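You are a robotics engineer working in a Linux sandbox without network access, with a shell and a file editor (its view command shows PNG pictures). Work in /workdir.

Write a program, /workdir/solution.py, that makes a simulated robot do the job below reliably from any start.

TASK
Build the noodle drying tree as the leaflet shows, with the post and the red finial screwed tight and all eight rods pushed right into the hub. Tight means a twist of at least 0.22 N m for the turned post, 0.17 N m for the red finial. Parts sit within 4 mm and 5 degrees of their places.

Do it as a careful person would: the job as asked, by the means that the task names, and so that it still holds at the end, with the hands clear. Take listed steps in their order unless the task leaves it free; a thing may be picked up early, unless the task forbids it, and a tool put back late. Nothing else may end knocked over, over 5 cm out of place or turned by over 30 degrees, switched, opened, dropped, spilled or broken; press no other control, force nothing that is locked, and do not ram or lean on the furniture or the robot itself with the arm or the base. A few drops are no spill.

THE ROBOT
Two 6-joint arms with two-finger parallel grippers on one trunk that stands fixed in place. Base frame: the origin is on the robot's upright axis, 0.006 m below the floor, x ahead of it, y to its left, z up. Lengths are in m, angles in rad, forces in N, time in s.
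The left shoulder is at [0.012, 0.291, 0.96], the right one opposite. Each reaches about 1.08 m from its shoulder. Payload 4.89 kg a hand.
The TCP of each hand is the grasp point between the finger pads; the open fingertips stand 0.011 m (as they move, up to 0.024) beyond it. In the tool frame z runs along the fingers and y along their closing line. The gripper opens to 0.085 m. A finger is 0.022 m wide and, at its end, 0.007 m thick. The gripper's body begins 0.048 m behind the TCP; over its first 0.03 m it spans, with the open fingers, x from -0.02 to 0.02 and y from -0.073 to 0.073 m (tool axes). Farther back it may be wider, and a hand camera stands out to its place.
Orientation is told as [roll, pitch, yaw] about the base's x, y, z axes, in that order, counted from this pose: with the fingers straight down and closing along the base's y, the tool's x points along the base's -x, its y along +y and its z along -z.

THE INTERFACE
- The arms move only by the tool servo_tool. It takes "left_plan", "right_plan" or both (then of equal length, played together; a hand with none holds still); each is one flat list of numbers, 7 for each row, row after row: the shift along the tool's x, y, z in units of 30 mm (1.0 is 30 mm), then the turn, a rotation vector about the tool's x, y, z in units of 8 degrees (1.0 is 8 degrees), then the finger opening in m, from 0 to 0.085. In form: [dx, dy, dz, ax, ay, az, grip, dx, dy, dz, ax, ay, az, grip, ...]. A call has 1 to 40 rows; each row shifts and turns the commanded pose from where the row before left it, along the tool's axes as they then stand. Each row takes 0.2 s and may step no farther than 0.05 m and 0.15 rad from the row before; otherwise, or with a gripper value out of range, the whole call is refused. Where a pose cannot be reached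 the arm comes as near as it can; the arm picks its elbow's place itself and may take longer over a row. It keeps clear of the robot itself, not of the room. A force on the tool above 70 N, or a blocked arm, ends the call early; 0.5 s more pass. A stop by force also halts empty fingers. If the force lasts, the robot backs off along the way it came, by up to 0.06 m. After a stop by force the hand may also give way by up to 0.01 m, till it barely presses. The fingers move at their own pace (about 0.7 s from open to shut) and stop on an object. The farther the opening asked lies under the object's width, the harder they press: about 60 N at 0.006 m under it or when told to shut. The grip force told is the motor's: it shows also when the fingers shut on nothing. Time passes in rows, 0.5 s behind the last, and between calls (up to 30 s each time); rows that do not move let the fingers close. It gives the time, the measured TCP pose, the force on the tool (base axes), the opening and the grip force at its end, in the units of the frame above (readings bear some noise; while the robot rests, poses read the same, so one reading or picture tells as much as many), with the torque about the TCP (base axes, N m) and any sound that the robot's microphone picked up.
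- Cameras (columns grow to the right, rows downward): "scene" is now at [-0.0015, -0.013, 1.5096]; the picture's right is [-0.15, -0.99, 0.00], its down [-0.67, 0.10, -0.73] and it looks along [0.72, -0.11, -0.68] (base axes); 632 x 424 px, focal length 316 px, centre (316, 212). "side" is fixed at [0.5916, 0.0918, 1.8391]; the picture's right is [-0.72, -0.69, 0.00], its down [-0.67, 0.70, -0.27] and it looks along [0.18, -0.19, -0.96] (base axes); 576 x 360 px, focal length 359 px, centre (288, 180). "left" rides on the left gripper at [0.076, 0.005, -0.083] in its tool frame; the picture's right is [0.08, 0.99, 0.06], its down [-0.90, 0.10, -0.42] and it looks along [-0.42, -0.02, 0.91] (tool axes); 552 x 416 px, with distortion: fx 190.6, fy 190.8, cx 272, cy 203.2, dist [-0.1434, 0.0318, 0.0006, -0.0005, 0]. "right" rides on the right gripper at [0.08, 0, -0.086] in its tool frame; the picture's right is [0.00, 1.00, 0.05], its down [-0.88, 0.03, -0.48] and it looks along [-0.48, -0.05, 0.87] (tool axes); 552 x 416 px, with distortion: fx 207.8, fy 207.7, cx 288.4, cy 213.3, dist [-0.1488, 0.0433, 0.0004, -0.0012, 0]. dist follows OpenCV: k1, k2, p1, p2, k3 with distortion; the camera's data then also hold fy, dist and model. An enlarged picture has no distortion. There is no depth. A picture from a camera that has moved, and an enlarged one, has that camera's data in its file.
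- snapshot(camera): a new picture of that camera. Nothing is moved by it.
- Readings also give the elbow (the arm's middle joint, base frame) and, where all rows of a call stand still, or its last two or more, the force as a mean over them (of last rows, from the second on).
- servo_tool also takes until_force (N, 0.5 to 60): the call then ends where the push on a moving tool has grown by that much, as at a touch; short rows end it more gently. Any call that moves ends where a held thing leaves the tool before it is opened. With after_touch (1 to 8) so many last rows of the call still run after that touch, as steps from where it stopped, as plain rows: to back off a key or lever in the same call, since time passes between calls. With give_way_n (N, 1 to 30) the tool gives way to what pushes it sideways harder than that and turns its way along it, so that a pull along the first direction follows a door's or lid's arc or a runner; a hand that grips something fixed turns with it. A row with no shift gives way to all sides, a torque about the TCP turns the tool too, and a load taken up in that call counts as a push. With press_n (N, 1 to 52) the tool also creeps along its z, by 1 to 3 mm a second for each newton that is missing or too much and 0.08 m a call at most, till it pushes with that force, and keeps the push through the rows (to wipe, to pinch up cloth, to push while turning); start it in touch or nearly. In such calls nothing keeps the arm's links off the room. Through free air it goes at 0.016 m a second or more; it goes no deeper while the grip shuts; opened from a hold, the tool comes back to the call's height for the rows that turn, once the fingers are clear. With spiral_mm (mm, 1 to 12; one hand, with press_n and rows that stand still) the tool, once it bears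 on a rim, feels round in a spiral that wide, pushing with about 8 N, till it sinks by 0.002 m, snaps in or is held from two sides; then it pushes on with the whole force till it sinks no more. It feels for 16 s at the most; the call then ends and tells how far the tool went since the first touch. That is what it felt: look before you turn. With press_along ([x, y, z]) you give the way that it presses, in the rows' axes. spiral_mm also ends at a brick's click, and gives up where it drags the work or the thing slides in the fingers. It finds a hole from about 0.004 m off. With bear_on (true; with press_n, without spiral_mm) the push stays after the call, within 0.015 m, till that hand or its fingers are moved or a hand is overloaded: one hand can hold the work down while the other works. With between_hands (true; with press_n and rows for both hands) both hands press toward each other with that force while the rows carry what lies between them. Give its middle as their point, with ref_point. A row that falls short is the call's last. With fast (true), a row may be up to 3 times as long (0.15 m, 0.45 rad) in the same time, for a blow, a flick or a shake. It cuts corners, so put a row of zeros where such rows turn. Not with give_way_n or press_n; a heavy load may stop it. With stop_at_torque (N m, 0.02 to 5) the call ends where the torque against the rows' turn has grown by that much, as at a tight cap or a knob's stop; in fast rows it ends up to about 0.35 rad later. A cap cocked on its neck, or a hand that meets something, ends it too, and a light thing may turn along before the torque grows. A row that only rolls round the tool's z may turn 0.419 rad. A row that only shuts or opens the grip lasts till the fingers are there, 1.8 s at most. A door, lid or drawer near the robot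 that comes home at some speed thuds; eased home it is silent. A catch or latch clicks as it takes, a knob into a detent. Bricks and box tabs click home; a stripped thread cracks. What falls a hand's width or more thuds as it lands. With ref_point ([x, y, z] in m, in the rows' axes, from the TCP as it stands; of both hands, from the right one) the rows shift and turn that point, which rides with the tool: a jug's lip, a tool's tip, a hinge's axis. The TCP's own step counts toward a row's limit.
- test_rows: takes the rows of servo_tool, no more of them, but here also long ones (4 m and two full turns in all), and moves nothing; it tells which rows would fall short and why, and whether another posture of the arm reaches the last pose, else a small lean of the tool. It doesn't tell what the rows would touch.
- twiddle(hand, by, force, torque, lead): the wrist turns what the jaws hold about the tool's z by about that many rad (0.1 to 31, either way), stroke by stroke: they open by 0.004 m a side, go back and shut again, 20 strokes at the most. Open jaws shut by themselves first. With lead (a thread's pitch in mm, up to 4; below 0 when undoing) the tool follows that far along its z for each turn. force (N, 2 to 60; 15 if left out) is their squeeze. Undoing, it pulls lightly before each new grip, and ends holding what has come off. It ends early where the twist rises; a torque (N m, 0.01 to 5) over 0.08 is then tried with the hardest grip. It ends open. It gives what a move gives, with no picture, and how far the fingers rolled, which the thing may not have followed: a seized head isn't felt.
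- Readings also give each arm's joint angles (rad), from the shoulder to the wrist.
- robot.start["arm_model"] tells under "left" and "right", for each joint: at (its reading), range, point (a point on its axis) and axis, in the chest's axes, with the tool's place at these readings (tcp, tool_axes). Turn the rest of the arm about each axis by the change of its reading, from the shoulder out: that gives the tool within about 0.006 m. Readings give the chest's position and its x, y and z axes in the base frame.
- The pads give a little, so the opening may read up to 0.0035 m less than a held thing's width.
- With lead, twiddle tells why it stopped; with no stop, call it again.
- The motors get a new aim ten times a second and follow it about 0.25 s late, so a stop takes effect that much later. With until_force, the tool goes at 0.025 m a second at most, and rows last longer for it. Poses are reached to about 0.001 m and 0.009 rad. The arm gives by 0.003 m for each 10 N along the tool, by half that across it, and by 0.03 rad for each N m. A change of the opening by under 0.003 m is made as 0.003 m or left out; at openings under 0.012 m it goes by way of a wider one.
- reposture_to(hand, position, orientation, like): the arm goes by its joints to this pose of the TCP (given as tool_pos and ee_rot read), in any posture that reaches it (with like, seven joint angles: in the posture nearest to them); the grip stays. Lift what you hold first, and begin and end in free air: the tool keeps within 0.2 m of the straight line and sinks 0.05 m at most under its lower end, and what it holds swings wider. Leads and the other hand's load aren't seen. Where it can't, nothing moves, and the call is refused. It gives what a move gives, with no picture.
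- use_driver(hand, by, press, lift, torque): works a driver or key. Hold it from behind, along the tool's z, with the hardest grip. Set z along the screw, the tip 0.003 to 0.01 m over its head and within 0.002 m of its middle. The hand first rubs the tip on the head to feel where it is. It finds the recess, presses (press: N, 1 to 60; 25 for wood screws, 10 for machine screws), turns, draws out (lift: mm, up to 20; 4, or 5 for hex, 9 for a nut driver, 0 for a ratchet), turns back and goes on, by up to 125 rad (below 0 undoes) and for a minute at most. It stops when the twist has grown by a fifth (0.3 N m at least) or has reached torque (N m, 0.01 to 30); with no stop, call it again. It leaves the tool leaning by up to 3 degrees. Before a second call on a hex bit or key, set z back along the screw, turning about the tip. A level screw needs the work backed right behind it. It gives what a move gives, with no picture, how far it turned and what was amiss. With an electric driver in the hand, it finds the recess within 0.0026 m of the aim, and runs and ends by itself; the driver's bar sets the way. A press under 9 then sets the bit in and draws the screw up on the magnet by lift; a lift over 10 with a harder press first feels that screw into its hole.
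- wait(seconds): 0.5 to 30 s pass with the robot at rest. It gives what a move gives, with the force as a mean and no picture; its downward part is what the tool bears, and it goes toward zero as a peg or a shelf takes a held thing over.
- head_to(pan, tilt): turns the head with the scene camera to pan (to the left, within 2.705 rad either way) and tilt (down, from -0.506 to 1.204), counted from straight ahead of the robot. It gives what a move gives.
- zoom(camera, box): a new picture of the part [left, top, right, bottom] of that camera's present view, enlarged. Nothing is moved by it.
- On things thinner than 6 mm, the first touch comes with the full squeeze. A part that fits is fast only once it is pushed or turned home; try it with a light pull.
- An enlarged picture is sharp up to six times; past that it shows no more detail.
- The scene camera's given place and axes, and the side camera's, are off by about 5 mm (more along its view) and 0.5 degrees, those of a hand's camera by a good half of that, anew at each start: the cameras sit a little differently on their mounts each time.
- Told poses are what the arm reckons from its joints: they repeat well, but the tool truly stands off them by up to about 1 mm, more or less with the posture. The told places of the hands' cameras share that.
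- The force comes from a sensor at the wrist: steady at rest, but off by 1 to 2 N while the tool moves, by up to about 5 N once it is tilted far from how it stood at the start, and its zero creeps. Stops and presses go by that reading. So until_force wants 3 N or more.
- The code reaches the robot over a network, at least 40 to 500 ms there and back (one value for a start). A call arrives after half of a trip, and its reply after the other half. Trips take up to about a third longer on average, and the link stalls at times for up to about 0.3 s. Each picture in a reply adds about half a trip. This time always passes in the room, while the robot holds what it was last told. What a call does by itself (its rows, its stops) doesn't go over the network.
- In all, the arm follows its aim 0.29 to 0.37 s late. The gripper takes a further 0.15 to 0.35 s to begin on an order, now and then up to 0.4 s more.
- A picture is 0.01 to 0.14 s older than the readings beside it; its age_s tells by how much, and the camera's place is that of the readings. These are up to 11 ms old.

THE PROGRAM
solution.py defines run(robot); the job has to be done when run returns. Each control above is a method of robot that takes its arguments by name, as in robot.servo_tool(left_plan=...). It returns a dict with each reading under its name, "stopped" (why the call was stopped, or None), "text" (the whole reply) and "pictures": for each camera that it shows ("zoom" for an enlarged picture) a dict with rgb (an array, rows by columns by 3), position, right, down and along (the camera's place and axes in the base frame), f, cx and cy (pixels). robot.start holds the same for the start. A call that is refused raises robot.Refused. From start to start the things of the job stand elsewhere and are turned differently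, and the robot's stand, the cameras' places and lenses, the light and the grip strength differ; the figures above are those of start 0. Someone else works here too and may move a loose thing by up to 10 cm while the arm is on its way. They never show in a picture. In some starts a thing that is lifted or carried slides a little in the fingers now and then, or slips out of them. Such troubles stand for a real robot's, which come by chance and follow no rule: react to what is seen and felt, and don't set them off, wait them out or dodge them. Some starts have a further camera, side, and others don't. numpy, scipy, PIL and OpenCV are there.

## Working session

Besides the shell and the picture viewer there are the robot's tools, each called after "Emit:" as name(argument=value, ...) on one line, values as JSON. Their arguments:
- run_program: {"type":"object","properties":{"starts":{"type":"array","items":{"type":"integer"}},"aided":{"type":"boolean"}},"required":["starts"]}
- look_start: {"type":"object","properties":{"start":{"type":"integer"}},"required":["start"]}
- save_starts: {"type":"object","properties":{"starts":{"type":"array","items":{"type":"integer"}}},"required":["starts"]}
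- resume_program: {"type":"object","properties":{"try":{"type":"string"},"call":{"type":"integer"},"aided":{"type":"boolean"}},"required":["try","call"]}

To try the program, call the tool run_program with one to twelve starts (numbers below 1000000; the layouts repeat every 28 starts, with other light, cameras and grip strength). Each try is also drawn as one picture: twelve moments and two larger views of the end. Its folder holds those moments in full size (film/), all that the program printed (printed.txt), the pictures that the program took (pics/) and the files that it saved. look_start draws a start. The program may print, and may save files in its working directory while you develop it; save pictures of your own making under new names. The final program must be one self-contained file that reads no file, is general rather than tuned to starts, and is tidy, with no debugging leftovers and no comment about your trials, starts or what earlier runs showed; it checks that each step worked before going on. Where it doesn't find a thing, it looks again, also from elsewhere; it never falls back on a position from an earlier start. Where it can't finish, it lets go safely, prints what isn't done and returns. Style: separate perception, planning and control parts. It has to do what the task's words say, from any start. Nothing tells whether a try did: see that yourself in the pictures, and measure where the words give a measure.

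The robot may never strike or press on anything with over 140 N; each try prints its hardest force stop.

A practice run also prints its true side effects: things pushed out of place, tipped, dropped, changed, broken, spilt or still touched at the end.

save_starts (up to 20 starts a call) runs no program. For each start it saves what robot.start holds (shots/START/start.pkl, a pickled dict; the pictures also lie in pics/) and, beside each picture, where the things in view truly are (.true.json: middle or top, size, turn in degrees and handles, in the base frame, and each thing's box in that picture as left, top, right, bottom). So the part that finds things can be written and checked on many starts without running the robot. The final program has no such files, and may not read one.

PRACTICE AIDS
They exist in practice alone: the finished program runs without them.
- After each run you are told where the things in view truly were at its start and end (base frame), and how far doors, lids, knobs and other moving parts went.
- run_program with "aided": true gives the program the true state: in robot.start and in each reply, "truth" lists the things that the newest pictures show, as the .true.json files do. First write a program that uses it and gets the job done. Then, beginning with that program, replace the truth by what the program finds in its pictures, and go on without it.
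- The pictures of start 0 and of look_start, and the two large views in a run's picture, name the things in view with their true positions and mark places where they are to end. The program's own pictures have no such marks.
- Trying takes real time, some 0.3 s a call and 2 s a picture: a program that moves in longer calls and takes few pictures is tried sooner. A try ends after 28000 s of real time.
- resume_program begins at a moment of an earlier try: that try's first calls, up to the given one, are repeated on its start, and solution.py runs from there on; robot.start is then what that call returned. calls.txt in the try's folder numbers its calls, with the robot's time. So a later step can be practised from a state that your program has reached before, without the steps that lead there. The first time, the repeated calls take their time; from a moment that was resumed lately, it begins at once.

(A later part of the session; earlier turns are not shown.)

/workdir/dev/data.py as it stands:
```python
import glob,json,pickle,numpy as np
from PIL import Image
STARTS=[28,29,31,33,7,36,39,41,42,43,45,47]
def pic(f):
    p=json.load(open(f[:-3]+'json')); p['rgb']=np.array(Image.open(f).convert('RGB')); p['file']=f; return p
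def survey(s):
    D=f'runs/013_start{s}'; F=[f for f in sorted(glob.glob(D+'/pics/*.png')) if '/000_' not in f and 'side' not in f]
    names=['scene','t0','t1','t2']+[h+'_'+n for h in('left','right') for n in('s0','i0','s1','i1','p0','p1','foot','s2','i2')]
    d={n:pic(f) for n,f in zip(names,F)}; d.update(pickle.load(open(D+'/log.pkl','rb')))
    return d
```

```bash
cd /workdir && cat src/50_bench.py; ls -la runs/020_start59; tail -5 runs/020_start59/calls.txt | cut -c1-250; cat runs/020_start59/printed.txt
```

```text
# ======================================================================================
# The job
# ======================================================================================

class Bench:
    """What is known of the work, and the looking that keeps it true."""

    USUAL_TABLE_HEIGHT = 0.75  # a first guess only; the survey measures it

    def __init__(self, rig):
        self.rig, self.parts, self.foot = rig, rig.parts, None
        self.table = Table(self.USUAL_TABLE_HEIGHT)
        self.planner = Planner(rig, self.table, self.parts)
        self.tree_in_doubt = False

    def named(self, name):
        return [part for part in self.parts if part.shape.name == name]

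    def mounted(self):
        return [part for part in self.parts if isinstance(part.carrier, Part)]

    def where(self, part):
        return part.where(self.rig.tools)

    def held(self):
        return [part for part in self.parts if part.carrier in HANDS]

    def free_hand(self, spot):
        """The hand on a spot's side, unless that one holds something."""
        hand = HANDS[int(spot[1] < 0)]
        return OTHER[hand] if any(part.carrier == hand for part in self.held()) else hand

    def go(self, hand, pose):
        self.rig.travel(hand, self.planner.route(hand, pose))

    def go_home(self, *hands):
        for hand in hands:
            if norm(place(self.rig.tools[hand]) - place(self.rig.homes[hand])) > 0.03:
                self.go(hand, self.rig.homes[hand])

    def look_at(self, camera, *parts, border=0.012):
        points = [apply(self.where(part), part.shape.mesh).reshape(-1, 3) for part in parts]
        return self.rig.look(camera, np.concatenate(points), border)

    def survey(self):
        """Calibrates the cameras, finds all parts and maps what else stands on the table."""
        self.parts.clear()
        self.table.measure(self.rig.cameras["scene"], self.table.height)
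        self.go_home(*HANDS)
        self.foot = self.spot_foot()
        overviews = self.calibrate()
        self.parts.append(self.foot)
        size = self.foot.shape.size
        self.table.measure(overviews[-1], self.foot.pose[2, 3] - self.foot.shape.half)
        for name, count in (("post", 1), ("hub", 1), ("finial", 1), ("rod", 8)):
            shape = Shape(name, size)
            for part, _ in itertools.islice(self.search(shape, shape.kind.rests[:1], self.viewpoints()), count):
                self.parts.append(part)
            while len(self.named(name)) < count:
                self.parts.append(Part(shape, self.foot.pose))
                self.find_again(self.parts[-1])
        block, post = Shape("block", size), self.named("post")[0]
        for part, _ in itertools.islice(self.search(block, block.kind.rests, ["scene"], place(post.pose), 0.25), 1):
            self.parts.append(part)
        self.table.map_clutter(overviews, self.parts)
        note("survey", size, self.table.height, [(p.shape.name, place(p.pose)) for p in self.parts[:4]], len(self.parts))  #DBG

    def spot_foot(self):
        """Finds the foot while neither its size nor the table's height is known well."""
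        for pan in (None, 0.0, 0.4, -0.4):
            if pan is not None:
                self.rig.turn_head(pan)
            overview, shape = self.rig.look("scene"), Shape("foot", 1.0)
            self.table.measure(overview, self.table.height)
            for pose in guesses(shape, shape.kind.rests, overview, self.table, place(self.table.pose), 0.8, 3):
                foot = Part(shape, pose)
                view = self.look_at("scene", foot, border=0.04)
                if fit([(foot, view)], [Freedom(foot, [0.02, 0.02, 0], 0, pose, 0.05)], 0.016)[0] > 0.55:
                    return foot
        raise Trouble("the foot was not found")

    def lookouts(self):
        """Brings each hand in turn to three places over the table; yields the hand and the place's number."""
        foot = place(self.foot.pose)
        ahead = unit(foot * (1, 1, 0))
        for hand, aside in zip(HANDS, (np.cross(UP, ahead), np.cross(ahead, UP))):
            stations = ((0.3 * aside, 0.0), (0.15 * aside + 0.15 * ahead, 2.5), (0 * aside, -1.5))
            for number, (offset, roll) in enumerate(stations):
                self.go(hand, self.planner.lookout(hand, foot + offset, foot, roll))
                yield hand, number
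            self.go_home(hand)

    def viewpoints(self):
        """Yields cameras that overlook the table: the scene camera first, then the hands' from several places."""
        self.go_home(*HANDS)
        yield "scene"
        for hand, _ in self.lookouts():
            yield hand

    def calibrate(self):
        """Fits the cameras' mounts and the foot's place and size to pictures of the foot and the finger pads.

        Returns the overviews of the table that were taken on the way.
        """
        rig, foot = self.rig, self.foot
        rig.asked = dict.fromkeys(HANDS, 0.085)
        sightings, pads, overviews, freedoms = [], [], [], []
        for hand, number in self.lookouts():
            view = self.look_at(hand, foot, border=0.02)
            sightings.append((foot, view))
            freedoms.append(Freedom(view, 0.0005, 0.0005, view.pose))
            if number == 0:
                balance_white(view, foot)
                pads += [(Part(Pads, np.eye(4), hand), rig.look(hand, apply(rig.tools[hand], (0, y, -0.005)), 0.02))
                         for y in (-0.044, 0.044)]
            overviews.append(rig.look(hand))
        sightings.append((foot, self.look_at("scene", foot, border=0.03)))
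        balance_white(sightings[-1][1], foot)
        freedoms += [Freedom(foot, 0.02, 0, foot.pose, 0.05), Freedom(rig.lenses["scene"], [0.003, 0.003, 0.009], 0.006)]
        freedoms += [Freedom(rig.lenses[hand], [0.002, 0.002, 0.005], 0.003) for hand in HANDS]
        fit(sightings, freedoms, 0.025)
        matches = fit(sightings + pads, freedoms, 0.004)
        note("calibration", np.array(matches))  #DBG
        if np.sum(~(matches > 0.55)) > 1:
            raise Trouble("the pictures of the foot do not agree")
        self.foot = Part(Shape("foot", norm(axis(foot.pose))), motion(place(foot.pose)))
        return overviews + [rig.look("scene")]

    def search(self, shape, rests, cameras, centre=None, radius=0.8):
        """Yields lying parts of this shape that are not known yet, each with the picture that shows it."""
        def known(pose, view):
            return any(coincide(shape, pose, other, view) for other in self.parts if not other.lost)

        centre = place(self.table.pose) if centre is None else centre
        for camera in cameras:
            overview = self.rig.look(camera)
            poses = (pose for pose in guesses(shape, rests, overview, self.table, centre, radius, 60)
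                     if not known(pose, overview))
            for pose in itertools.islice(poses, 14 if shape.name == "rod" else 3 + len(rests)):
                view = self.look_at(camera, Part(shape, pose), border=0.06)
                for part in recognise(shape, rests, view, self.table, place(pose), 0.05):
                    if not known(part.pose, view):
                        yield part, view

    def find_again(self, part):
        """Looks for a part that is not where it was, and fixes its pose from two sides."""
        part.lost = True
        for found, first in self.search(part.shape, part.shape.kind.rests, self.viewpoints()):
            spot = place(found.pose)
            hand = self.free_hand(spot)
            if first.lens is self.rig.lenses["scene"]:
                self.go(hand, self.planner.lookout(hand, spot + np.sign(spot[1]) * 0.15 * Y, spot, 0.0))
                second = self.look_at(hand, found, border=0.04)
                self.go_home(hand)
            else:
                second = self.look_at("scene", found, border=0.04)
            freedom = Freedom(found, [0.002, 0.002, 0.02], [0.1, 0.1, 0.03], frame(spot, spot - first.eye, X))
            match = fit_widely([(found, first), (found, second)], freedom)
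            note("found again?", part.shape.name, place(found.pose), axis(found.pose), match)  #DBG
            if match > 0.65:
                part.pose, part.carrier, part.lost = found.pose, None, False
                return
        part.lost = part.carrier is None  # a mounted part that lies nowhere else is still on the tree
        raise Trouble(f"the {part.shape.name} was not found")

    def watch_lying(self, hand, part):
        """Measures a part on the table, and its neighbours, with a hand's camera."""
        view, before = self.rig.look(hand), part.pose
        match = fit_widely([(part, view)], lying_freedom(part))
        note("lying", part.shape.name, match, (place(part.pose) - place(before)) * 1000)  #DBG
        if match < 0.55:
            part.lost = True
            raise Trouble(f"the {part.shape.name} is not where it was")

    def held_freedom(self, part, share=1.0):
        """A held part can slide along the pads and pivot between them."""
        return Freedom(part, [0.006 * share, 0.0005, 0.004 * share], [0.012, 0.12 * share, 0.012], motion(0.012 * UP))

    def watch_held(self, part):
        """Measures how a part sits in the hand."""
        hand, before = part.carrier, part.pose
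        for share in (1, 3):
            view = self.look_at(hand, part, border=0.02 * share)
            match = fit_widely([(part, view)], self.held_freedom(part, share))
            note("held", part.shape.name, match, (place(part.pose) - place(before)) * 1000, turn_of(part.pose @ inverse(before)))  #DBG
            if match > 0.45 and self.rig.holds(hand):
                return
            part.pose = before
        raise Trouble(f"the {part.shape.name} is not seen in the {hand} hand")

    def tree_freedoms(self, shift, spin):
        """The tree can slide on the table, and the hub can spin on the post."""
        freedoms = [Freedom(self.foot, [shift, shift, 0.001], 0, self.foot.pose)]
        return freedoms + [Freedom(part, 0, [0, 0, spin]) for part in self.mounted() if part.shape.name == "hub"]

    def watch_tree(self, hand):
        """Measures the tree, as far as it is built, with a hand's camera. Lifts the hand clear if it has moved."""
        trunk = [self.foot] + [part for part in self.mounted() if part.shape.name in ("post", "hub")]
        view, before = self.look_at(hand, *trunk), self.foot.pose
        freedoms = self.tree_freedoms(0.004, 0.15)
        matches = fit([(part, view) for part in trunk], freedoms, 0.01)
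        note("tree", np.array(matches), (place(self.foot.pose) - place(before)) * 1000)  #DBG
        if not np.any(matches > 0.6) or norm(place(self.foot.pose) - place(before)) > 0.012:
            for freedom in freedoms:
                freedom.set(np.zeros(7))
            self.tree_in_doubt = True
            self.rig.slide(hand, backed(motion(0.06 * UP) @ self.rig.tools[hand]), until_force=6)
            raise Trouble("the tree is not where it was")

    def watch_joint(self, part, socket):
        """Measures a held part against the part that it is about to go into, from two sides. Returns the match."""
        hand, before = part.carrier, (self.where(part), self.where(socket.base))
        views = [self.look_at(camera, part, socket.base) for camera in (hand, "scene")]
        sightings = [(seen, view) for seen in (part, socket.base) for view in views]
        others = self.tree_freedoms(0.001, 0.03) + [Freedom(views[1], 0.002, 0, views[1].pose)]
        fit(sightings[2:], others, 0.004)
        others = self.tree_freedoms(0.0005, 0.01) + [Freedom(views[1], 0.0005, 0, views[1].pose)]
        fit_widely(sightings[:2], self.held_freedom(part))
        matches = fit(sightings, [self.held_freedom(part, 0.3)] + others, 0.002)
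        note("joint", matches, *[(place(self.where(p)) - place(b)) * 1000 for p, b in zip((part, socket.base), before)], turn_of(self.where(part) @ inverse(before[0])))  #DBG
        return np.nanmin(np.r_[matches[:2], mean_match(matches[:2])])

    def inspect_tree(self):
        """Finds the tree anew, from the head and from above. Returns how far each mounted part stands out."""
        self.go_home(*HANDS)
        self.find_foot()
        tree, spot = [self.foot] + self.mounted(), place(self.foot.pose) + 0.15 * UP
        hand, views = self.free_hand(spot), [self.look_at("scene", *tree)]
        self.rig.asked[hand] = 0.085
        self.go(hand, self.planner.lookout(hand, spot, spot, 0.0))
        views.append(self.look_at(hand, *tree))
        hubs = [part for part in tree if part.shape.name == "hub"]
        for hub in hubs:
            self.find_spin(hub, self.rig.look(hand))
        self.go_home(hand)
        freedoms = self.tree_freedoms(0.003, 0.1) + [Freedom(view, 0.001, 0, view.pose) for view in views]
        matches = fit([(part, view) for part in [self.foot] + hubs for view in views], freedoms, 0.008)
        note("inspect", matches, place(self.foot.pose))  #DBG
        if mean_match(matches) < 0.5:
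            raise Trouble("the tree was not found")
        self.tree_in_doubt = False
        return {part: self.gap(part, views) for part in self.mounted()}

    def find_foot(self):
        """Looks round the foot's last place for it."""
        foot, view = self.foot, self.look_at("scene", self.foot, border=0.13)
        view.parts = ()
        for found in recognise(foot.shape, foot.shape.kind.rests, view, self.table, place(foot.pose), 0.15)[:1]:
            foot.pose = motion((place(found.pose) - place(foot.pose)) * (1, 1, 0)) @ foot.pose

    def find_spin(self, hub, view):
        """Finds roughly how far the hub has spun, from the colour of its rods as seen from above."""
        angles = np.radians(np.arange(-180, 180, 1.5))
        score = sum(colour_contrast(rod, view, swung(self.where(rod), angles, place(self.foot.pose)))
                    for rod in self.named("rod") if rod.carrier is hub)
        hub.pose = swung(hub.pose, angles[np.argmax(score - 0.2 * np.abs(angles))], np.zeros(3))

    def gap(self, part, views):
        """Measures how far a mounted part stands out of its seat, and marks it as lost if it is not to be seen."""
        tilt, before = 0.04 if part.shape.name == "rod" else 0.002, part.pose
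        freedom = Freedom(part, [0.0003, 0.0003, 0.005], [tilt, tilt, 0], part.seat @ motion(-part.shape.half * UP))
        match = fit_widely([(part, view) for view in views], freedom)
        gap = (place(part.pose) - place(part.seat)) @ axis(part.seat)
        note("gap", part.shape.name, match, gap * 1000, axis(self.where(part))[2])  #DBG
        part.lost = match < 0.35
        if part.lost or part.shape.name != "rod":
            part.pose = before
        return gap


total 1476
drwxr-xr-x  4 agent agent    4096 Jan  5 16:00 .
drwxr-xr-x 63 agent agent    4096 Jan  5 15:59 ..
-rw-r--r--  1 agent agent     767 Jan  1  1970 calls.txt
drwxr-xr-x  2 agent agent    4096 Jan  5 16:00 film
-rw-r--r--  1 agent agent 1380929 Jan  1  1970 film.png
drwxr-xr-x  2 agent agent    4096 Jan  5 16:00 pics
-rw-r--r--  1 agent agent       0 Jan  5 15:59 printed.txt
-rw-r--r--  1 agent agent  106133 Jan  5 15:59 solution.py
40 60.5 s zoom
41 60.8 s zoom
42 61.1 s zoom
43 61.4 s snapshot
44 61.7 s zoom
```

```bash
cd /workdir && cat src/14_search.py src/12_fit.py; cat build.sh; ls dev; cat runs/020_start59/calls.txt | tr '\n' ';'
```

```text
def level_grid(low, high, cell):
    """Points of a level grid between two corners, at the height of the first."""
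    x, y = np.meshgrid(np.arange(low[0], high[0], cell), np.arange(low[1], high[1], cell), indexing="ij")
    return np.stack([x, y, np.full_like(x, low[2])], -1)


def shadow(shape, pose, eye, cell):
    """A mask, centred on the part, of what it covers of the level plane through its middle."""
    rays = apply(pose, shape.mesh) - eye
    cast = (eye + rays * (pose[2, 3] - eye[2]) / np.minimum(rays[..., 2:], -0.02) - place(pose))[..., 1::-1] / cell
    half = int(np.abs(cast).max()) + 5
    mask = np.zeros((2 * half + 1, 2 * half + 1), np.uint8)
    for band in np.concatenate([cast[:-1], cast[1:]], 1):
        cv2.fillConvexPoly(mask, cv2.convexHull(np.round(16 * (band + half)).astype(np.int32)), 1, shift=4)
    return mask


def resting_poses(shape, rests):
    """For each way that the part can lie: its poses over the origin, at all distinct headings."""
    for tilt, height in rests:
        period = 2 * np.pi / (shape.kind.sides if tilt % 180 == 0 else 2 if shape.name == "rod" else 1)
        yaws = np.arange(0, period, max(0.01, 0.4 * shape.radius * (tilt % 180 > 0)) / shape.extent)
        yield motion(UP * height * shape.size / 1000, yaws[:, None] * UP) @ motion(turn=np.radians(tilt) * Y)


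def guesses(shape, rests, view, table, centre, radius, count):
    """The likeliest resting poses of a part within `radius` of a spot, from patches of its colour."""
    cell, found = 0.003, []
    middle = np.r_[centre[:2], table.height]
    for poses in resting_poses(shape, rests):
        poses = motion(middle) @ poses
        grid = level_grid(place(poses[0]) - (radius + shape.extent) * (X + Y), middle + radius + shape.extent, cell)
        evidence = view.evidence(shape.colour, grid).astype(np.float32)
        allowed = (table.margin(grid) > 0.01) & (norm(grid - place(poses[0])) < radius)
        scores = []
        for pose in poses:
            inside = shadow(shape, pose, view.eye, cell)
            around = cv2.dilate(inside, np.ones((5, 5), np.uint8)) - inside
            scores.append(cv2.filter2D(evidence, -1, np.float32(inside / inside.sum() - around / around.sum())))
        best = np.max(scores, 0) * allowed
        for i, j in np.argwhere((best == ndimage.maximum_filter(best, 11)) & (best > 0.15)):
            pose = poses[np.argmax([score[i, j] for score in scores])]
            found.append((best[i, j], motion(grid[i, j] - place(pose)) @ pose))
    return [pose for _, pose in sorted(found, key=lambda item: -item[0])[:count]]


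def lying_freedom(part, shift=0.006, turn=0.08):
    return Freedom(part, [shift, shift, 0.0008], [0.005, 0.005, turn], motion(place(part.pose)))


def colour_share(part, view):
    """How much of the part's expected area has its colour."""
    pose = part.where(view.tools)
    rim, _ = part.shape.outline(apply(inverse(pose), view.eye), 60)
    inner = apply(pose, np.concatenate([rim * share for share in (0.3, 0.6, 0.8)]))
    return np.average(view.evidence(part.shape.colour, inner[None])[0], weights=view.shows(inner, part) + 1e-6)


def recognise(shape, rests, view, table, centre, radius):
    """The parts of this shape that lie near a spot, best match first; one may be there twice."""
    fitted = []
    for pose in guesses(shape, rests, view, table, centre, radius, 6):
        part = Part(shape, pose)
        match = fit([(part, view)], [lying_freedom(part)], 0.006)[0]
        if match > 0.72 and colour_share(part, view) > 0.45 and view.frames(apply(part.pose, shape.mesh)).all():
            fitted.append((match, part))
    return [part for _, part in sorted(fitted, key=lambda item: -item[0])]


def coincide(shape, pose, other, view):
    """Whether a part at this pose would be the same patch of the picture as another, known part."""
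    known = other.where(view.tools)
    rays = apply(pose, np.linspace(-0.8, 0.8, 9)[:, None] * shape.half * UP) - view.eye
    spine = view.eye + rays * (known[2, 3] - view.eye[2]) / rays[:, 2:]
    inside = other.shape.distance(apply(inverse(known), spine)) < 0.002
    return inside.mean() > 0.5 and (other.shape.name != "foot" or shape.name == "foot")


class Table:
    """The green top: its height, its outline, and the other things that stand on it."""

    CELL, LAYER, TALLEST = 0.004, 0.008, 0.3

    def __init__(self, height):
        self.height, self.space, self.tops = height, None, None
        self.pose, self.half, self.grid = motion((1.0, 0, height)), np.array([0.5, 1.0]), None

    def measure(self, view, height):
        self.height = height
        self.grid = level_grid((0.3, -1.2, height), (1.6, 1.2), self.CELL)
        green = ndimage.binary_opening(likeness("green", view.colours_at(self.grid)) > 0.5, iterations=2)
        labels, count = ndimage.label(green)
        if not count:
            raise Trouble("the table is not in sight")
        top = self.grid[labels == 1 + np.bincount(labels.ravel())[1:].argmax()]
        centre, sides, angle = cv2.minAreaRect(np.float32(top[:, :2]))
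        self.pose, self.half = motion((*centre, height), np.radians(angle) * UP), np.array(sides) / 2
        self.grid = level_grid(top.min(0) - 0.1 * (X + Y), top.max(0) + 0.1, self.CELL)

    def margin(self, points):
        """How far points lie inside the table's edge."""
        return np.min(self.half - np.abs(apply(inverse(self.pose), points)[..., :2]), -1)

    def map_clutter(self, views, parts):
        """Finds where something other than the parts hides the green, and how tall it can be at most."""
        masks = [view.bare_table() for view in views]
        covered = self.margin(self.grid) > 0.025
        for view, mask in zip(views, masks):
            covered &= sample(mask, view.project(self.grid)) < 0.5
        racks = np.zeros_like(covered)
        for part in parts:
            distance = part.shape.distance(apply(inverse(part.pose), self.grid * (1, 1, 0) + part.pose[2, 3] * UP))
            if part.shape.name == "rod":
                racks |= covered & (distance < 0.045)
            else:
                covered &= distance > 0.02
        things = ndimage.binary_opening(covered & ~racks, np.ones((4, 4)))
        levels = np.arange(0.02, self.TALLEST, self.LAYER)
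        columns = self.grid[things][:, None] + levels[:, None] * UP
        solid, witnesses = np.ones(columns.shape[:2], bool), 0
        for view, mask in zip(views, masks):
            solid &= sample(cv2.erode(mask, np.ones((5, 5))), view.project(columns)) < 0.5
            behind = view.eye + (columns - view.eye) * (self.height - view.eye[2]) / (columns - view.eye)[..., 2:]
            witnesses += view.shows(columns) & (self.margin(behind) > 0.02)
        solid &= (witnesses >= 2) | np.logical_and.accumulate(solid, 1)
        self.tops = racks * self.LAYER
        self.tops[things] = np.max(solid * levels, 1, initial=0.02) + self.LAYER
        self.slope_leaflet(things)
        self.tops = np.maximum(self.tops, ndimage.maximum_filter(self.tops * (self.tops > 0.1), 7))
        self.measure_space()

    def measure_space(self):
        filled = (np.arange(0, self.TALLEST + 0.15, self.LAYER) <= self.tops[..., None]) & (self.tops[..., None] > 0)
        spacing = (self.CELL, self.CELL, self.LAYER)
        self.space = np.float32(ndimage.distance_transform_edt(~filled, spacing)
                                - ndimage.distance_transform_edt(filled, spacing) + self.CELL * filled)

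    def slope_leaflet(self, things):
        """The widest thing is the leaflet, a card that leans back by 30 degrees."""
        labels, _ = ndimage.label(things)
        card = labels == 1 + np.bincount(labels.ravel(), minlength=2)[1:].argmax()
        if card.sum() * self.CELL ** 2 > 0.025:
            depth = self.grid[card] @ heading(wrap(bearing(axis(self.pose, 0)), np.pi / 2))
            self.tops[card] = np.minimum(self.tops[card], 1.8 * (depth - depth.min()))

    def distance(self, points):
        """How far points are from the table and from the clutter on it."""
        top = self.height + self.TALLEST * (self.space is None)
        distance = np.maximum(points[..., 2] - top, -0.03 - self.margin(points))
        if self.space is None:
            return distance
        cells = np.moveaxis((points - self.grid[0, 0]) / (self.CELL, self.CELL, self.LAYER), -1, 0)
        return np.minimum(distance, ndimage.map_coordinates(self.space, cells, order=1, mode="nearest"))


Edges = namedtuple("Edges", "points pixels normals spread share")


def find_edges(part, view, reach):
    """Looks across the part's expected outline, up to `reach` to either side, for its edges."""
    pose = part.where(view.tools)
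    local, outward = part.shape.outline(apply(inverse(pose), view.eye), 240)
    shown = view.shows(apply(pose, local), part)
    local, outward = local[shown], outward[shown]
    if len(local) < 24:
        return None
    pixels = view.project(apply(pose, local))
    per_metre = (view.project(apply(pose, local + 1e-4 * outward)) - pixels) / 1e-4
    along = np.cross(outward, unit(apply(inverse(pose), view.eye) - local))
    normals = unit(view.project(apply(pose, local + 1e-4 * along)) - pixels)[:, ::-1] * [1, -1]
    span = np.maximum(reach * norm(per_metre), 2.5)[:, None]
    step = np.maximum(span / 20, 0.7)
    offsets = step * np.arange(-24, 25)
    across = pixels[:, None] + offsets[..., None] * normals[:, None]
    sideways = normals[:, None, ::-1] * [1, -1]
    colours = np.mean([sample(view.rgb, across + shift * sideways) for shift in (-1.2, 0, 1.2)], 0)
    own = np.maximum(likeness(part.shape.colour, colours), 0.4 * (part.shape.colour == "red"))  # gloss hides the red
    change = np.sqrt(colours[:, 2:] + 6) - np.sqrt(colours[:, :-2] + 6)
    contrast = norm(change - 0.6 * change.mean(-1, keepdims=True))
    before, middle, after = contrast[:, 2:-4], contrast[:, 3:-3], contrast[:, 4:-2]
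    offsets = offsets[:, 4:-4]
    score = (np.sqrt(ramp(middle, 0.15, 1.5)) * own[:, 1:-7] * (1 - 0.6 * own[:, 7:-1])
             * (middle >= before) * (middle > after) * (np.abs(offsets) <= span) * (1 - 0.5 * (offsets / span) ** 2)
             * np.all((across[:, 4:-4] > 1.5) & (across[:, 4:-4] < view.size - 2.5), -1))
    best = np.arange(len(local)), score.argmax(1)
    peak = 0.5 * (after[best] - before[best]) / np.maximum(2 * middle[best] - before[best] - after[best], 1e-6)
    found = score[best] > 0.1
    pixels = pixels + (offsets[best] + peak * step[:, 0])[:, None] * normals
    spread = np.hypot(0.35, 0.00012 * norm(per_metre))
    ends = np.abs(outward[:, 2]) > 0.4
    weight = np.where(ends, np.clip(0.5 * np.sum(~ends) / max(ends.sum(), 4), 1, None), 1)
    return Edges(local[found], pixels[found], normals[found], spread[found], weight[found] / weight.sum())


def edge_errors(part, view, edges):
    offsets = view.project(apply(part.where(view.tools), edges.points)) - edges.pixels
    return np.sum(offsets * edges.normals, -1) / edges.spread


class Freedom:
    """How far a pose may be off: the spreads of its shifts and turns in a frame, and of its size."""

    def __init__(self, owner, shift, turn, axes=np.eye(4), growth=0.0):
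        self.owner, self.axes, self.start = owner, axes, inverse(axes) @ owner.pose
        self.spreads = np.r_[np.broadcast_to(shift, 3), np.broadcast_to(turn, 3), growth]
        self.values = np.zeros(7)

    def nudge(self, index, amount):
        self.set(self.values + amount * np.eye(7)[index])

    def set(self, values):
        """Puts the pose off its start by seven values, counted in spreads."""
        self.values, step = values, values * self.spreads
        self.owner.pose = self.axes @ motion(step[:3], step[3:6]) @ np.diag([1 + step[6]] * 3 + [1]) @ self.start


def fit(sightings, freedoms, reach, stiffness=1.0):
    """Moves the free poses till the outlines lie on the edges in the pictures.

    Sightings are (part, view) pairs. Returns for each the share of its visible outline that matches, or NaN
    if it is hidden. Blur and shading make an outline seem a little wider or narrower, so each may swell.
    """
    unknowns = [(freedom, index) for freedom in freedoms for index in np.flatnonzero(freedom.spreads)]
    prior = np.r_[np.full(len(unknowns), stiffness ** 2), np.ones(len(sightings))]
    for span in np.geomspace(reach, 0.0006, 3 + int(np.log2(reach / 0.001))):
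        found = [(part, view, find_edges(part, view, span)) for part, view in sightings]

        def errors():
            return np.concatenate([[0.0]] + [edge_errors(*item) for item in found if item[2]])

        error, slopes = errors(), []
        for freedom, index in unknowns:
            freedom.nudge(index, 0.01)
            slopes.append((errors() - error) / 0.01)
            freedom.nudge(index, -0.01)
        owners = np.r_[-1, np.repeat(np.arange(len(found)), [len(edges.share) if edges else 0 for *_, edges in found])]
        slopes = np.array(slopes + [owners == number for number in range(len(found))], float)
        values = np.r_[[freedom.values[index] for freedom, index in unknowns], np.zeros(len(found))]
        step = np.zeros(len(slopes))
        for tolerance in np.geomspace(1 + np.percentile(np.abs(error), 85), 1.5, 8):
            weighted = slopes * 0.15 / (1 + ((error + step @ slopes) / tolerance) ** 2) ** 1.5
            step = -np.linalg.solve(weighted @ slopes.T + np.diag(prior), weighted @ error + prior * values)
        for (freedom, index), amount in zip(unknowns, step):
            freedom.nudge(index, amount)
    return np.array([item[2].share @ (np.abs(edge_errors(*item)) < 3) if item[2] else np.nan for item in found])


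def mean_match(matches):
    return np.nansum(matches) / max(np.sum(np.isfinite(matches)), 1)


def colour_contrast(part, view, poses):
    """For each pose, how much more the part's colour shows just inside its outline than just outside."""
    rim, outward = part.shape.outline(apply(inverse(part.where(view.tools)), view.eye), 120)
    inside, outside = (np.einsum("nij,kj->nki", poses[:, :3, :3], rim + shift * outward) + place(poses)[:, None]
                       for shift in (-0.003, 0.003))
    return np.mean(view.evidence(part.shape.colour, inside) - view.evidence(part.shape.colour, outside), 1)


def fit_widely(sightings, freedom, others=()):
    """Fits with ever less trust in the present pose, for as long as it matches badly. Returns the mean match."""
    freedoms, best = [freedom, *others], (-1.0, None)

    def starts():
        yield np.zeros(7), 5.0
        yield np.zeros(7), 1.0
        trials, poses = np.random.default_rng(0).uniform(-2.5, 2.5, (2500, 7)), []
        for values in trials:
            freedom.set(values)
            poses.append([part.where(view.tools) for part, view in sightings])
        scores = sum(colour_contrast(*pair, column) for pair, column in zip(sightings, np.swapaxes(poses, 0, 1)))
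        for values in trials[np.argsort(-scores)[:6]]:
            yield values, 1.0

    for values, stiffness in starts():
        for each in freedoms:
            each.set(values * (each is freedom))
        matches = fit(sightings, freedoms, 0.003 if stiffness > 1 else 0.008, stiffness)
        if mean_match(matches) > best[0] + 0.04:
            best = mean_match(matches), [each.values.copy() for each in freedoms]
        if best[0] > (0.96 if stiffness > 1 else 0.82) and not np.any(matches < 0.5):
            break
    for each, values in zip(freedoms, best[1]):
        each.set(values)
    return best[0]


# ./build.sh -> dev build with recorder;  ./build.sh final -> clean file
cd /workdir
if [ "$1" = final ]; then cat src/*.py | grep -v '#DBG$' > solution.py; else cat src/*.py dev/hook.py > solution.py; fi
python3 -m py_compile solution.py && wc -l solution.py
cal.py
data.py
det.py
e1.py
e2.py
e20.py
e3.py
e4.py
e5.py
e6.py
e7.py
e8.py
ed.py
env.py
gaps.py
hook.py
kin0.py
lg
lib0.py
moves.py
near.py
plan1.py
prof.py
prof2.py
rec.py
show.py
sounds.py
sum.sh
t1.py
track.py
track2.py
vs.py
1 6.5 s servo_tool;2 8.4 s servo_tool;3 10.2 s servo_tool;4 10.3 s snapshot;5 10.7 s zoom;6 13.7 s servo_tool;7 13.9 s zoom;8 14.2 s zoom;9 14.4 s zoom;10 14.6 s snapshot;11 19.4 s servo_tool;12 19.6 s zoom;13 19.8 s snapshot;14 28.2 s servo_tool;15 28.4 s zoom;16 28.6 s snapshot;17 33.1 s servo_tool;18 36.2 s servo_tool;19 36.4 s zoom;20 36.6 s zoom;21 36.8 s zoom;22 37.0 s snapshot;23 42.4 s servo_tool;24 42.5 s zoom;25 42.7 s snapshot;26 51.2 s servo_tool;27 51.3 s zoom;28 51.6 s snapshot;29 56.0 s servo_tool;30 56.1 s zoom;31 56.8 s snapshot;32 57.1 s snapshot;33 58.1 s zoom;34 58.5 s snapshot;35 58.9 s zoom;36 59.1 s snapshot;37 59.4 s zoom;38 59.7 s snapshot;39 60.2 s zoom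;40 60.5 s zoom;41 60.8 s zoom;42 61.1 s zoom;43 61.4 s snapshot;44 61.7 s zoom;
```

View /workdir/runs/020_start59/film.png

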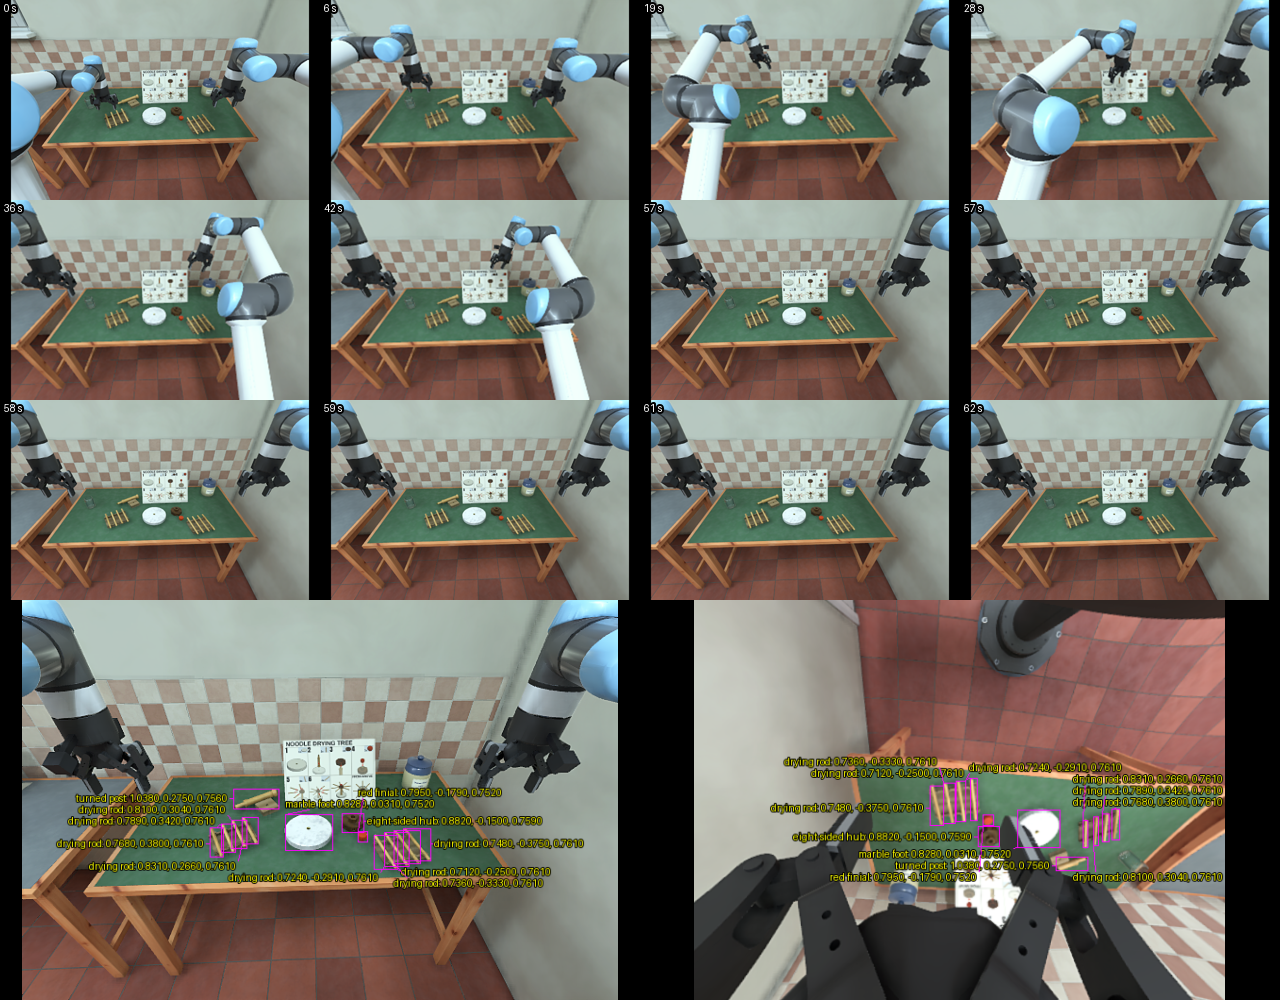

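```bash
cd /workdir && cat dev/hook.py dev/plan1.py dev/env.py; ls runs/020_start59/pics | head -80 | tr '\n' ' '; free -m
```

```text
# ---- development recorder ----
import pickle, time, traceback
_calls = []
def note(*items):
    def f(x):
        if isinstance(x, np.ndarray): return np.array2string(x, precision=3 if np.abs(x).max() < 1.3 else 1, suppress_small=True, max_line_width=300)
        if isinstance(x, (float, np.floating)): return "%.4g" % x
        if isinstance(x, (list, tuple)): return "(" + " ".join(map(f, x)) + ")"
        return str(x)
    _log.append("[%d] " % len(_calls) + " ".join(map(f, items)))
    if _echo: print(_log[-1])
_log, _echo, _states, _jobs = [], False, [], []
def _state():
    if not _jobs: return None
    b = _jobs[-1].bench; P = b.parts
    return dict(parts=[(p.shape.name, p.shape.size, p.pose, P.index(p.carrier) if isinstance(p.carrier, Part) else p.carrier, {k: v for k, v in vars(p).items() if k not in ("shape", "pose", "carrier")}) for p in P],
                lenses={c: (l.pose, l.white) for c, l in b.rig.lenses.items()}, asked=dict(b.rig.asked),
                table={k: v for k, v in vars(b.table).items() if k != "space"})
_init = Job.__init__
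def _job_init(s, robot): _init(s, robot); _jobs.append(s)
Job.__init__ = _job_init
class _Recorder:
    def __init__(s, robot): s.robot, s.start, s.Refused = robot, robot.start, robot.Refused
    def __getattr__(s, name):
        def call(**kw):
            _states.append(_state())
            r = getattr(s.robot, name)(**kw)
            keep = dict(r); keep["pictures"] = {c: {**p, "rgb": cv2.imencode(".png", p["rgb"])[1]} for c, p in (r.get("pictures") or {}).items()}
            _calls.append((name, kw, keep))
            if "out of reach" in r.get("text", ""): note("OUT OF REACH")
            return r
        return call
_run = run
def run(robot):
    t0 = time.process_time()
    try: _run(_Recorder(robot))
    except Exception: note("CRASH", traceback.format_exc()[-700:])
    finally:
        pickle.dump((dict(robot.start), _calls), open("record.pkl", "wb"))
        pickle.dump(_states + [_state()], open("states.pkl", "wb"))
        open("log.txt", "w").write("\n".join(_log) + "\n")
        for l in [l for l in _log if "TROUBLE" in l or "CRASH" in l][:9]:
            if "CRASH" in l: print(l)
        print("calls", len(_calls), "cpu", round(time.process_time() - t0))
from env import *
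class FR: pass
def world(s):
    d=survey(s); tb,parts,sz,st=pickle.load(open(f'tmp/world{s}.pkl','rb')); r=FR()
    r.start={**st,'pictures':{c:pic(f'runs/013_start{s}/pics/000_{c}.png') for c in('scene',)+HANDS}}
    j=Job(r); j.bench.table.__dict__.update(tb); sh={n:Shape(n,sz) for n in KINDS}
    j.bench.parts+=[Part(sh[n],p) for n,p in parts]; j.bench.foot=j.part('foot'); j.rig.tools=dict(j.rig.homes); return j
tilt=lambda T:int(np.degrees(np.arccos(min(1,-T[2,2]))))
for s in map(int,sys.argv[1:]) if sys.argv[1:] else STARTS:
    j=world(s); P=j.planner; t0=time.time(); out=[]
    for n,so in(('post',j.socket_for("post", "foot", 30, 12, 12)),('hub',j.socket_for("hub", "post", 166.8, 0, 55.2)),('finial',j.socket_for("finial", "hub", 44, 0, 11.2)),('rod',None)):
        p=j.part(n); S=[so] if so else j.holes(); g=P.pick(p,S)
        if g.hand is None: out.append(n+' NONE')
        else:
            out.append(f'| {n} {g.hand[0]} {g.cost:.1f} t{tilt(p.pose@g.pose)} z{(place(g.pose)[2]+p.shape.half)*1000:.0f}')
            for k in range(4):
                p.pose,p.carrier=inverse(g.pose),g.hand; j.rig.reply[g.hand+'_opening']=g.width
                c,_,T=j.hands.plan_mounting(p,S)
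                if c<HANDOVER_COST+2: out.append(f'mount {c:.1f} t{tilt(T)}'); break
                try: o,g=P.handover(p,S); out.append(f'HO {g.cost:.1f}')
                except Trouble as e: out.append('noHO'); break
        if so: p.pose,p.carrier=so.pose,so.base
        if n in THREADS:
            g,a=P.turning(p,(-5.,-3.,-2.2,-1.5,-.9),place(j.bench.foot.pose)); out.append(f'scr {g.hand and g.hand[0]} {g.cost:.1f} {a} t{g.hand and tilt(j.bench.where(p)@g.pose)}')
    print(s,*out,round(time.time()-t0))
import sys,glob,time; sys.path.insert(0,'/workdir'); sys.path.insert(0,'/workdir/dev')
from data import *
for _f in sorted(glob.glob('/workdir/src/*.py')): exec(compile(open(_f).read(),_f,'exec'))
np.set_printoptions(precision=4,suppress=True,linewidth=200)
def draw(view,parts,crop=None,size=460,edges=True):
    im=np.clip(view.rgb,0,255).astype(np.uint8); P=[]
    for p in parts:
        T=p.where(view.tools); P.append(view.project(apply(T,p.shape.outline(apply(inverse(T),view.eye),240)[0])))
    A=np.concatenate(P) if P else None
    lo,hi=(np.clip(A.min(0)-12,0,view.size-20).astype(int),np.clip(A.max(0)+12,20,view.size).astype(int)) if crop and P else (np.zeros(2,int),view.size)
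    k=size/(hi-lo).max(); im=cv2.resize(im[lo[1]:hi[1],lo[0]:hi[0]],None,fx=k,fy=k,interpolation=cv2.INTER_CUBIC)
    dot=lambda q,c:cv2.circle(im,tuple(int(x) for x in np.clip(((q-lo+.5)*k-.5)*8,-1e5,1e5)),7,c,-1,cv2.LINE_AA,3)
    for p,Q in zip(parts,P):
        for q in Q: dot(q,(255,0,255))
        e=find_edges(p,view,.0006) if edges else None
        if e:
            for q in view.project(apply(p.where(view.tools),e.points))[np.abs(edge_errors(p,view,e))<3]: dot(q,(0,255,255))
    return im
def sheet(ims,cols=4,f='/workdir/tmp/a.png'):
    h=max(i.shape[0] for i in ims); w=max(i.shape[1] for i in ims); M=np.zeros((h*-(-len(ims)//cols),w*min(cols,len(ims)),3),np.uint8)
    for k,i in enumerate(ims):
        if i.ndim==2: i=np.dstack([np.clip(i*255,0,255)]*3)
        M[k//cols*h:k//cols*h+i.shape[0],k%cols*w:k%cols*w+i.shape[1]]=i
    Image.fromarray(M).save(f)
def old(k): return View(pic('/workdir/runs/%s_start16/pics/%s.png'%tuple(k.split('/'))),Lens())
def ray(v,px): return unit(np.r_[(np.array(px)-v.centre)/v.focal,1])@v.pose[:3,:3].T
_r=run; exec(open('/workdir/dev/hook.py').read()); run=_r

class Tape:
    """Plays back recorded replies, whatever is asked."""
    class Refused(Exception): pass
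    def __init__(s,run):
        s.start,s.calls=pickle.load(open(f'/workdir/runs/{run}/record.pkl','rb')); s.i=0; s.stop=None
    def reply(s,i):
        r=s.calls[i][2]; return {**r,'pictures':{c:{**p,'rgb':cv2.imdecode(p['rgb'],1)} for c,p in r['pictures'].items()}}
    def __getattr__(s,name):
        def call(**kw):
            if s.i==s.stop or s.calls[s.i][0]!=name: raise StopIteration if 0 else EOFError(f'{s.i}: asked {name}, tape has {s.calls[s.i][0]}')
            s.i+=1; return s.reply(s.i-1)
        return call
def state(run,n):
    """The job as it was after n calls (just before call n+1)."""
    t=Tape(run); j=Job(t); S=pickle.load(open(f'/workdir/runs/{run}/states.pkl','rb'))[n]; b=j.bench; sh={}
    for name,size,pose,c,extra in S['parts']:
        p=Part(sh.setdefault(name,Shape(name,size)),pose,c); vars(p).update(extra); b.parts.append(p)
    for p in b.parts:
        if isinstance(p.carrier,int): p.carrier=b.parts[p.carrier]
    b.foot=b.parts[0] if b.parts else None; vars(b.table).update(S['table']); j.rig.asked=S['asked']
    if b.table.tops is not None: b.table.measure_space()
    for c,(pose,white) in S['lenses'].items(): j.rig.lenses[c].pose,j.rig.lenses[c].white=pose,white
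    for i in range(n-1,-1,-1):
        if 'left_tool_pos' in t.calls[i][2]: j.rig.read(t.calls[i][2]); break
    t.i=n; return j
def shot(run,n):
    """The picture of call n, and the job after what was made of it."""
    j=state(run,n-1); t=j.rig.robot; kw=t.calls[n-1][1]; r=t.reply(n-1); m=n
    v=View(list(r['pictures'].values())[0],j.rig.lenses[kw['camera']],j.rig.tools,np.concatenate([j.rig.balls(h) for h in HANDS]))
    while m<len(t.calls) and t.calls[m][0] in('zoom','snapshot'): m+=1
    return v,state(run,m)
def show(items,cols=3,size=520,crop=False):
    ims=[]
    for run,n,*names in items:
        v,j=shot(run,n); ims.append(draw(v,[p for p in j.bench.parts if not p.lost and (not names or p.shape.name in names) and v.frames(apply(p.where(v.tools),p.shape.mesh)).any()],crop,size))
        cv2.putText(ims[-1],f'{run} {n}',(4,14),0,.5,(255,255,0),1)
    sheet(ims,cols)
def replay(run):
    """Runs the present source against a tape; writes states.pkl."""
    _calls.clear(); _states.clear(); _jobs.clear()
    try: _run(_Recorder(Tape(run)))
    except (EOFError,IndexError,Trouble) as e: print('ended',e)
    pickle.dump(_states+[_state()],open(f'/workdir/runs/{run}/states.pkl','wb'))
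000_left.json 000_left.png 000_right.json 000_right.png 000_scene.json 000_scene.png 000_side.json 000_side.png 005_scene.json 005_scene.png 006_zoom.json 006_zoom.png 008_zoom.json 008_zoom.png 009_zoom.json 009_zoom.png 010_zoom.json 010_zoom.png 011_left.json 011_left.png 014_zoom.json 014_zoom.png 015_left.json 015_left.png 018_zoom.json 018_zoom.png 019_left.json 019_left.png 023_zoom.json 023_zoom.png 024_zoom.json 024_zoom.png 025_zoom.json 025_zoom.png 026_right.json 026_right.png 029_zoom.json 029_zoom.png 030_right.json 030_right.png 033_zoom.json 033_zoom.png 034_right.json 034_right.png 036_zoom.json 036_zoom.png 037_scene.json 037_scene.png 038_scene.json 038_scene.png 039_zoom.json 039_zoom.png 040_scene.json 040_scene.png 041_zoom.json 041_zoom.png 042_scene.json 042_scene.png 043_zoom.json 043_zoom.png 044_scene.json 044_scene.png 045_zoom.json 045_zoom.png 046_zoom.json 046_zoom.png 047_zoom.json 047_zoom.png 048_zoom.json 048_zoom.png 049_scene.json 049_scene.png 050_zoom.json 050_zoom.png                total        used        free      shared  buff/cache   available
Mem:            3983         375        3470          13         366        3608
Swap:              0           0           0
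```

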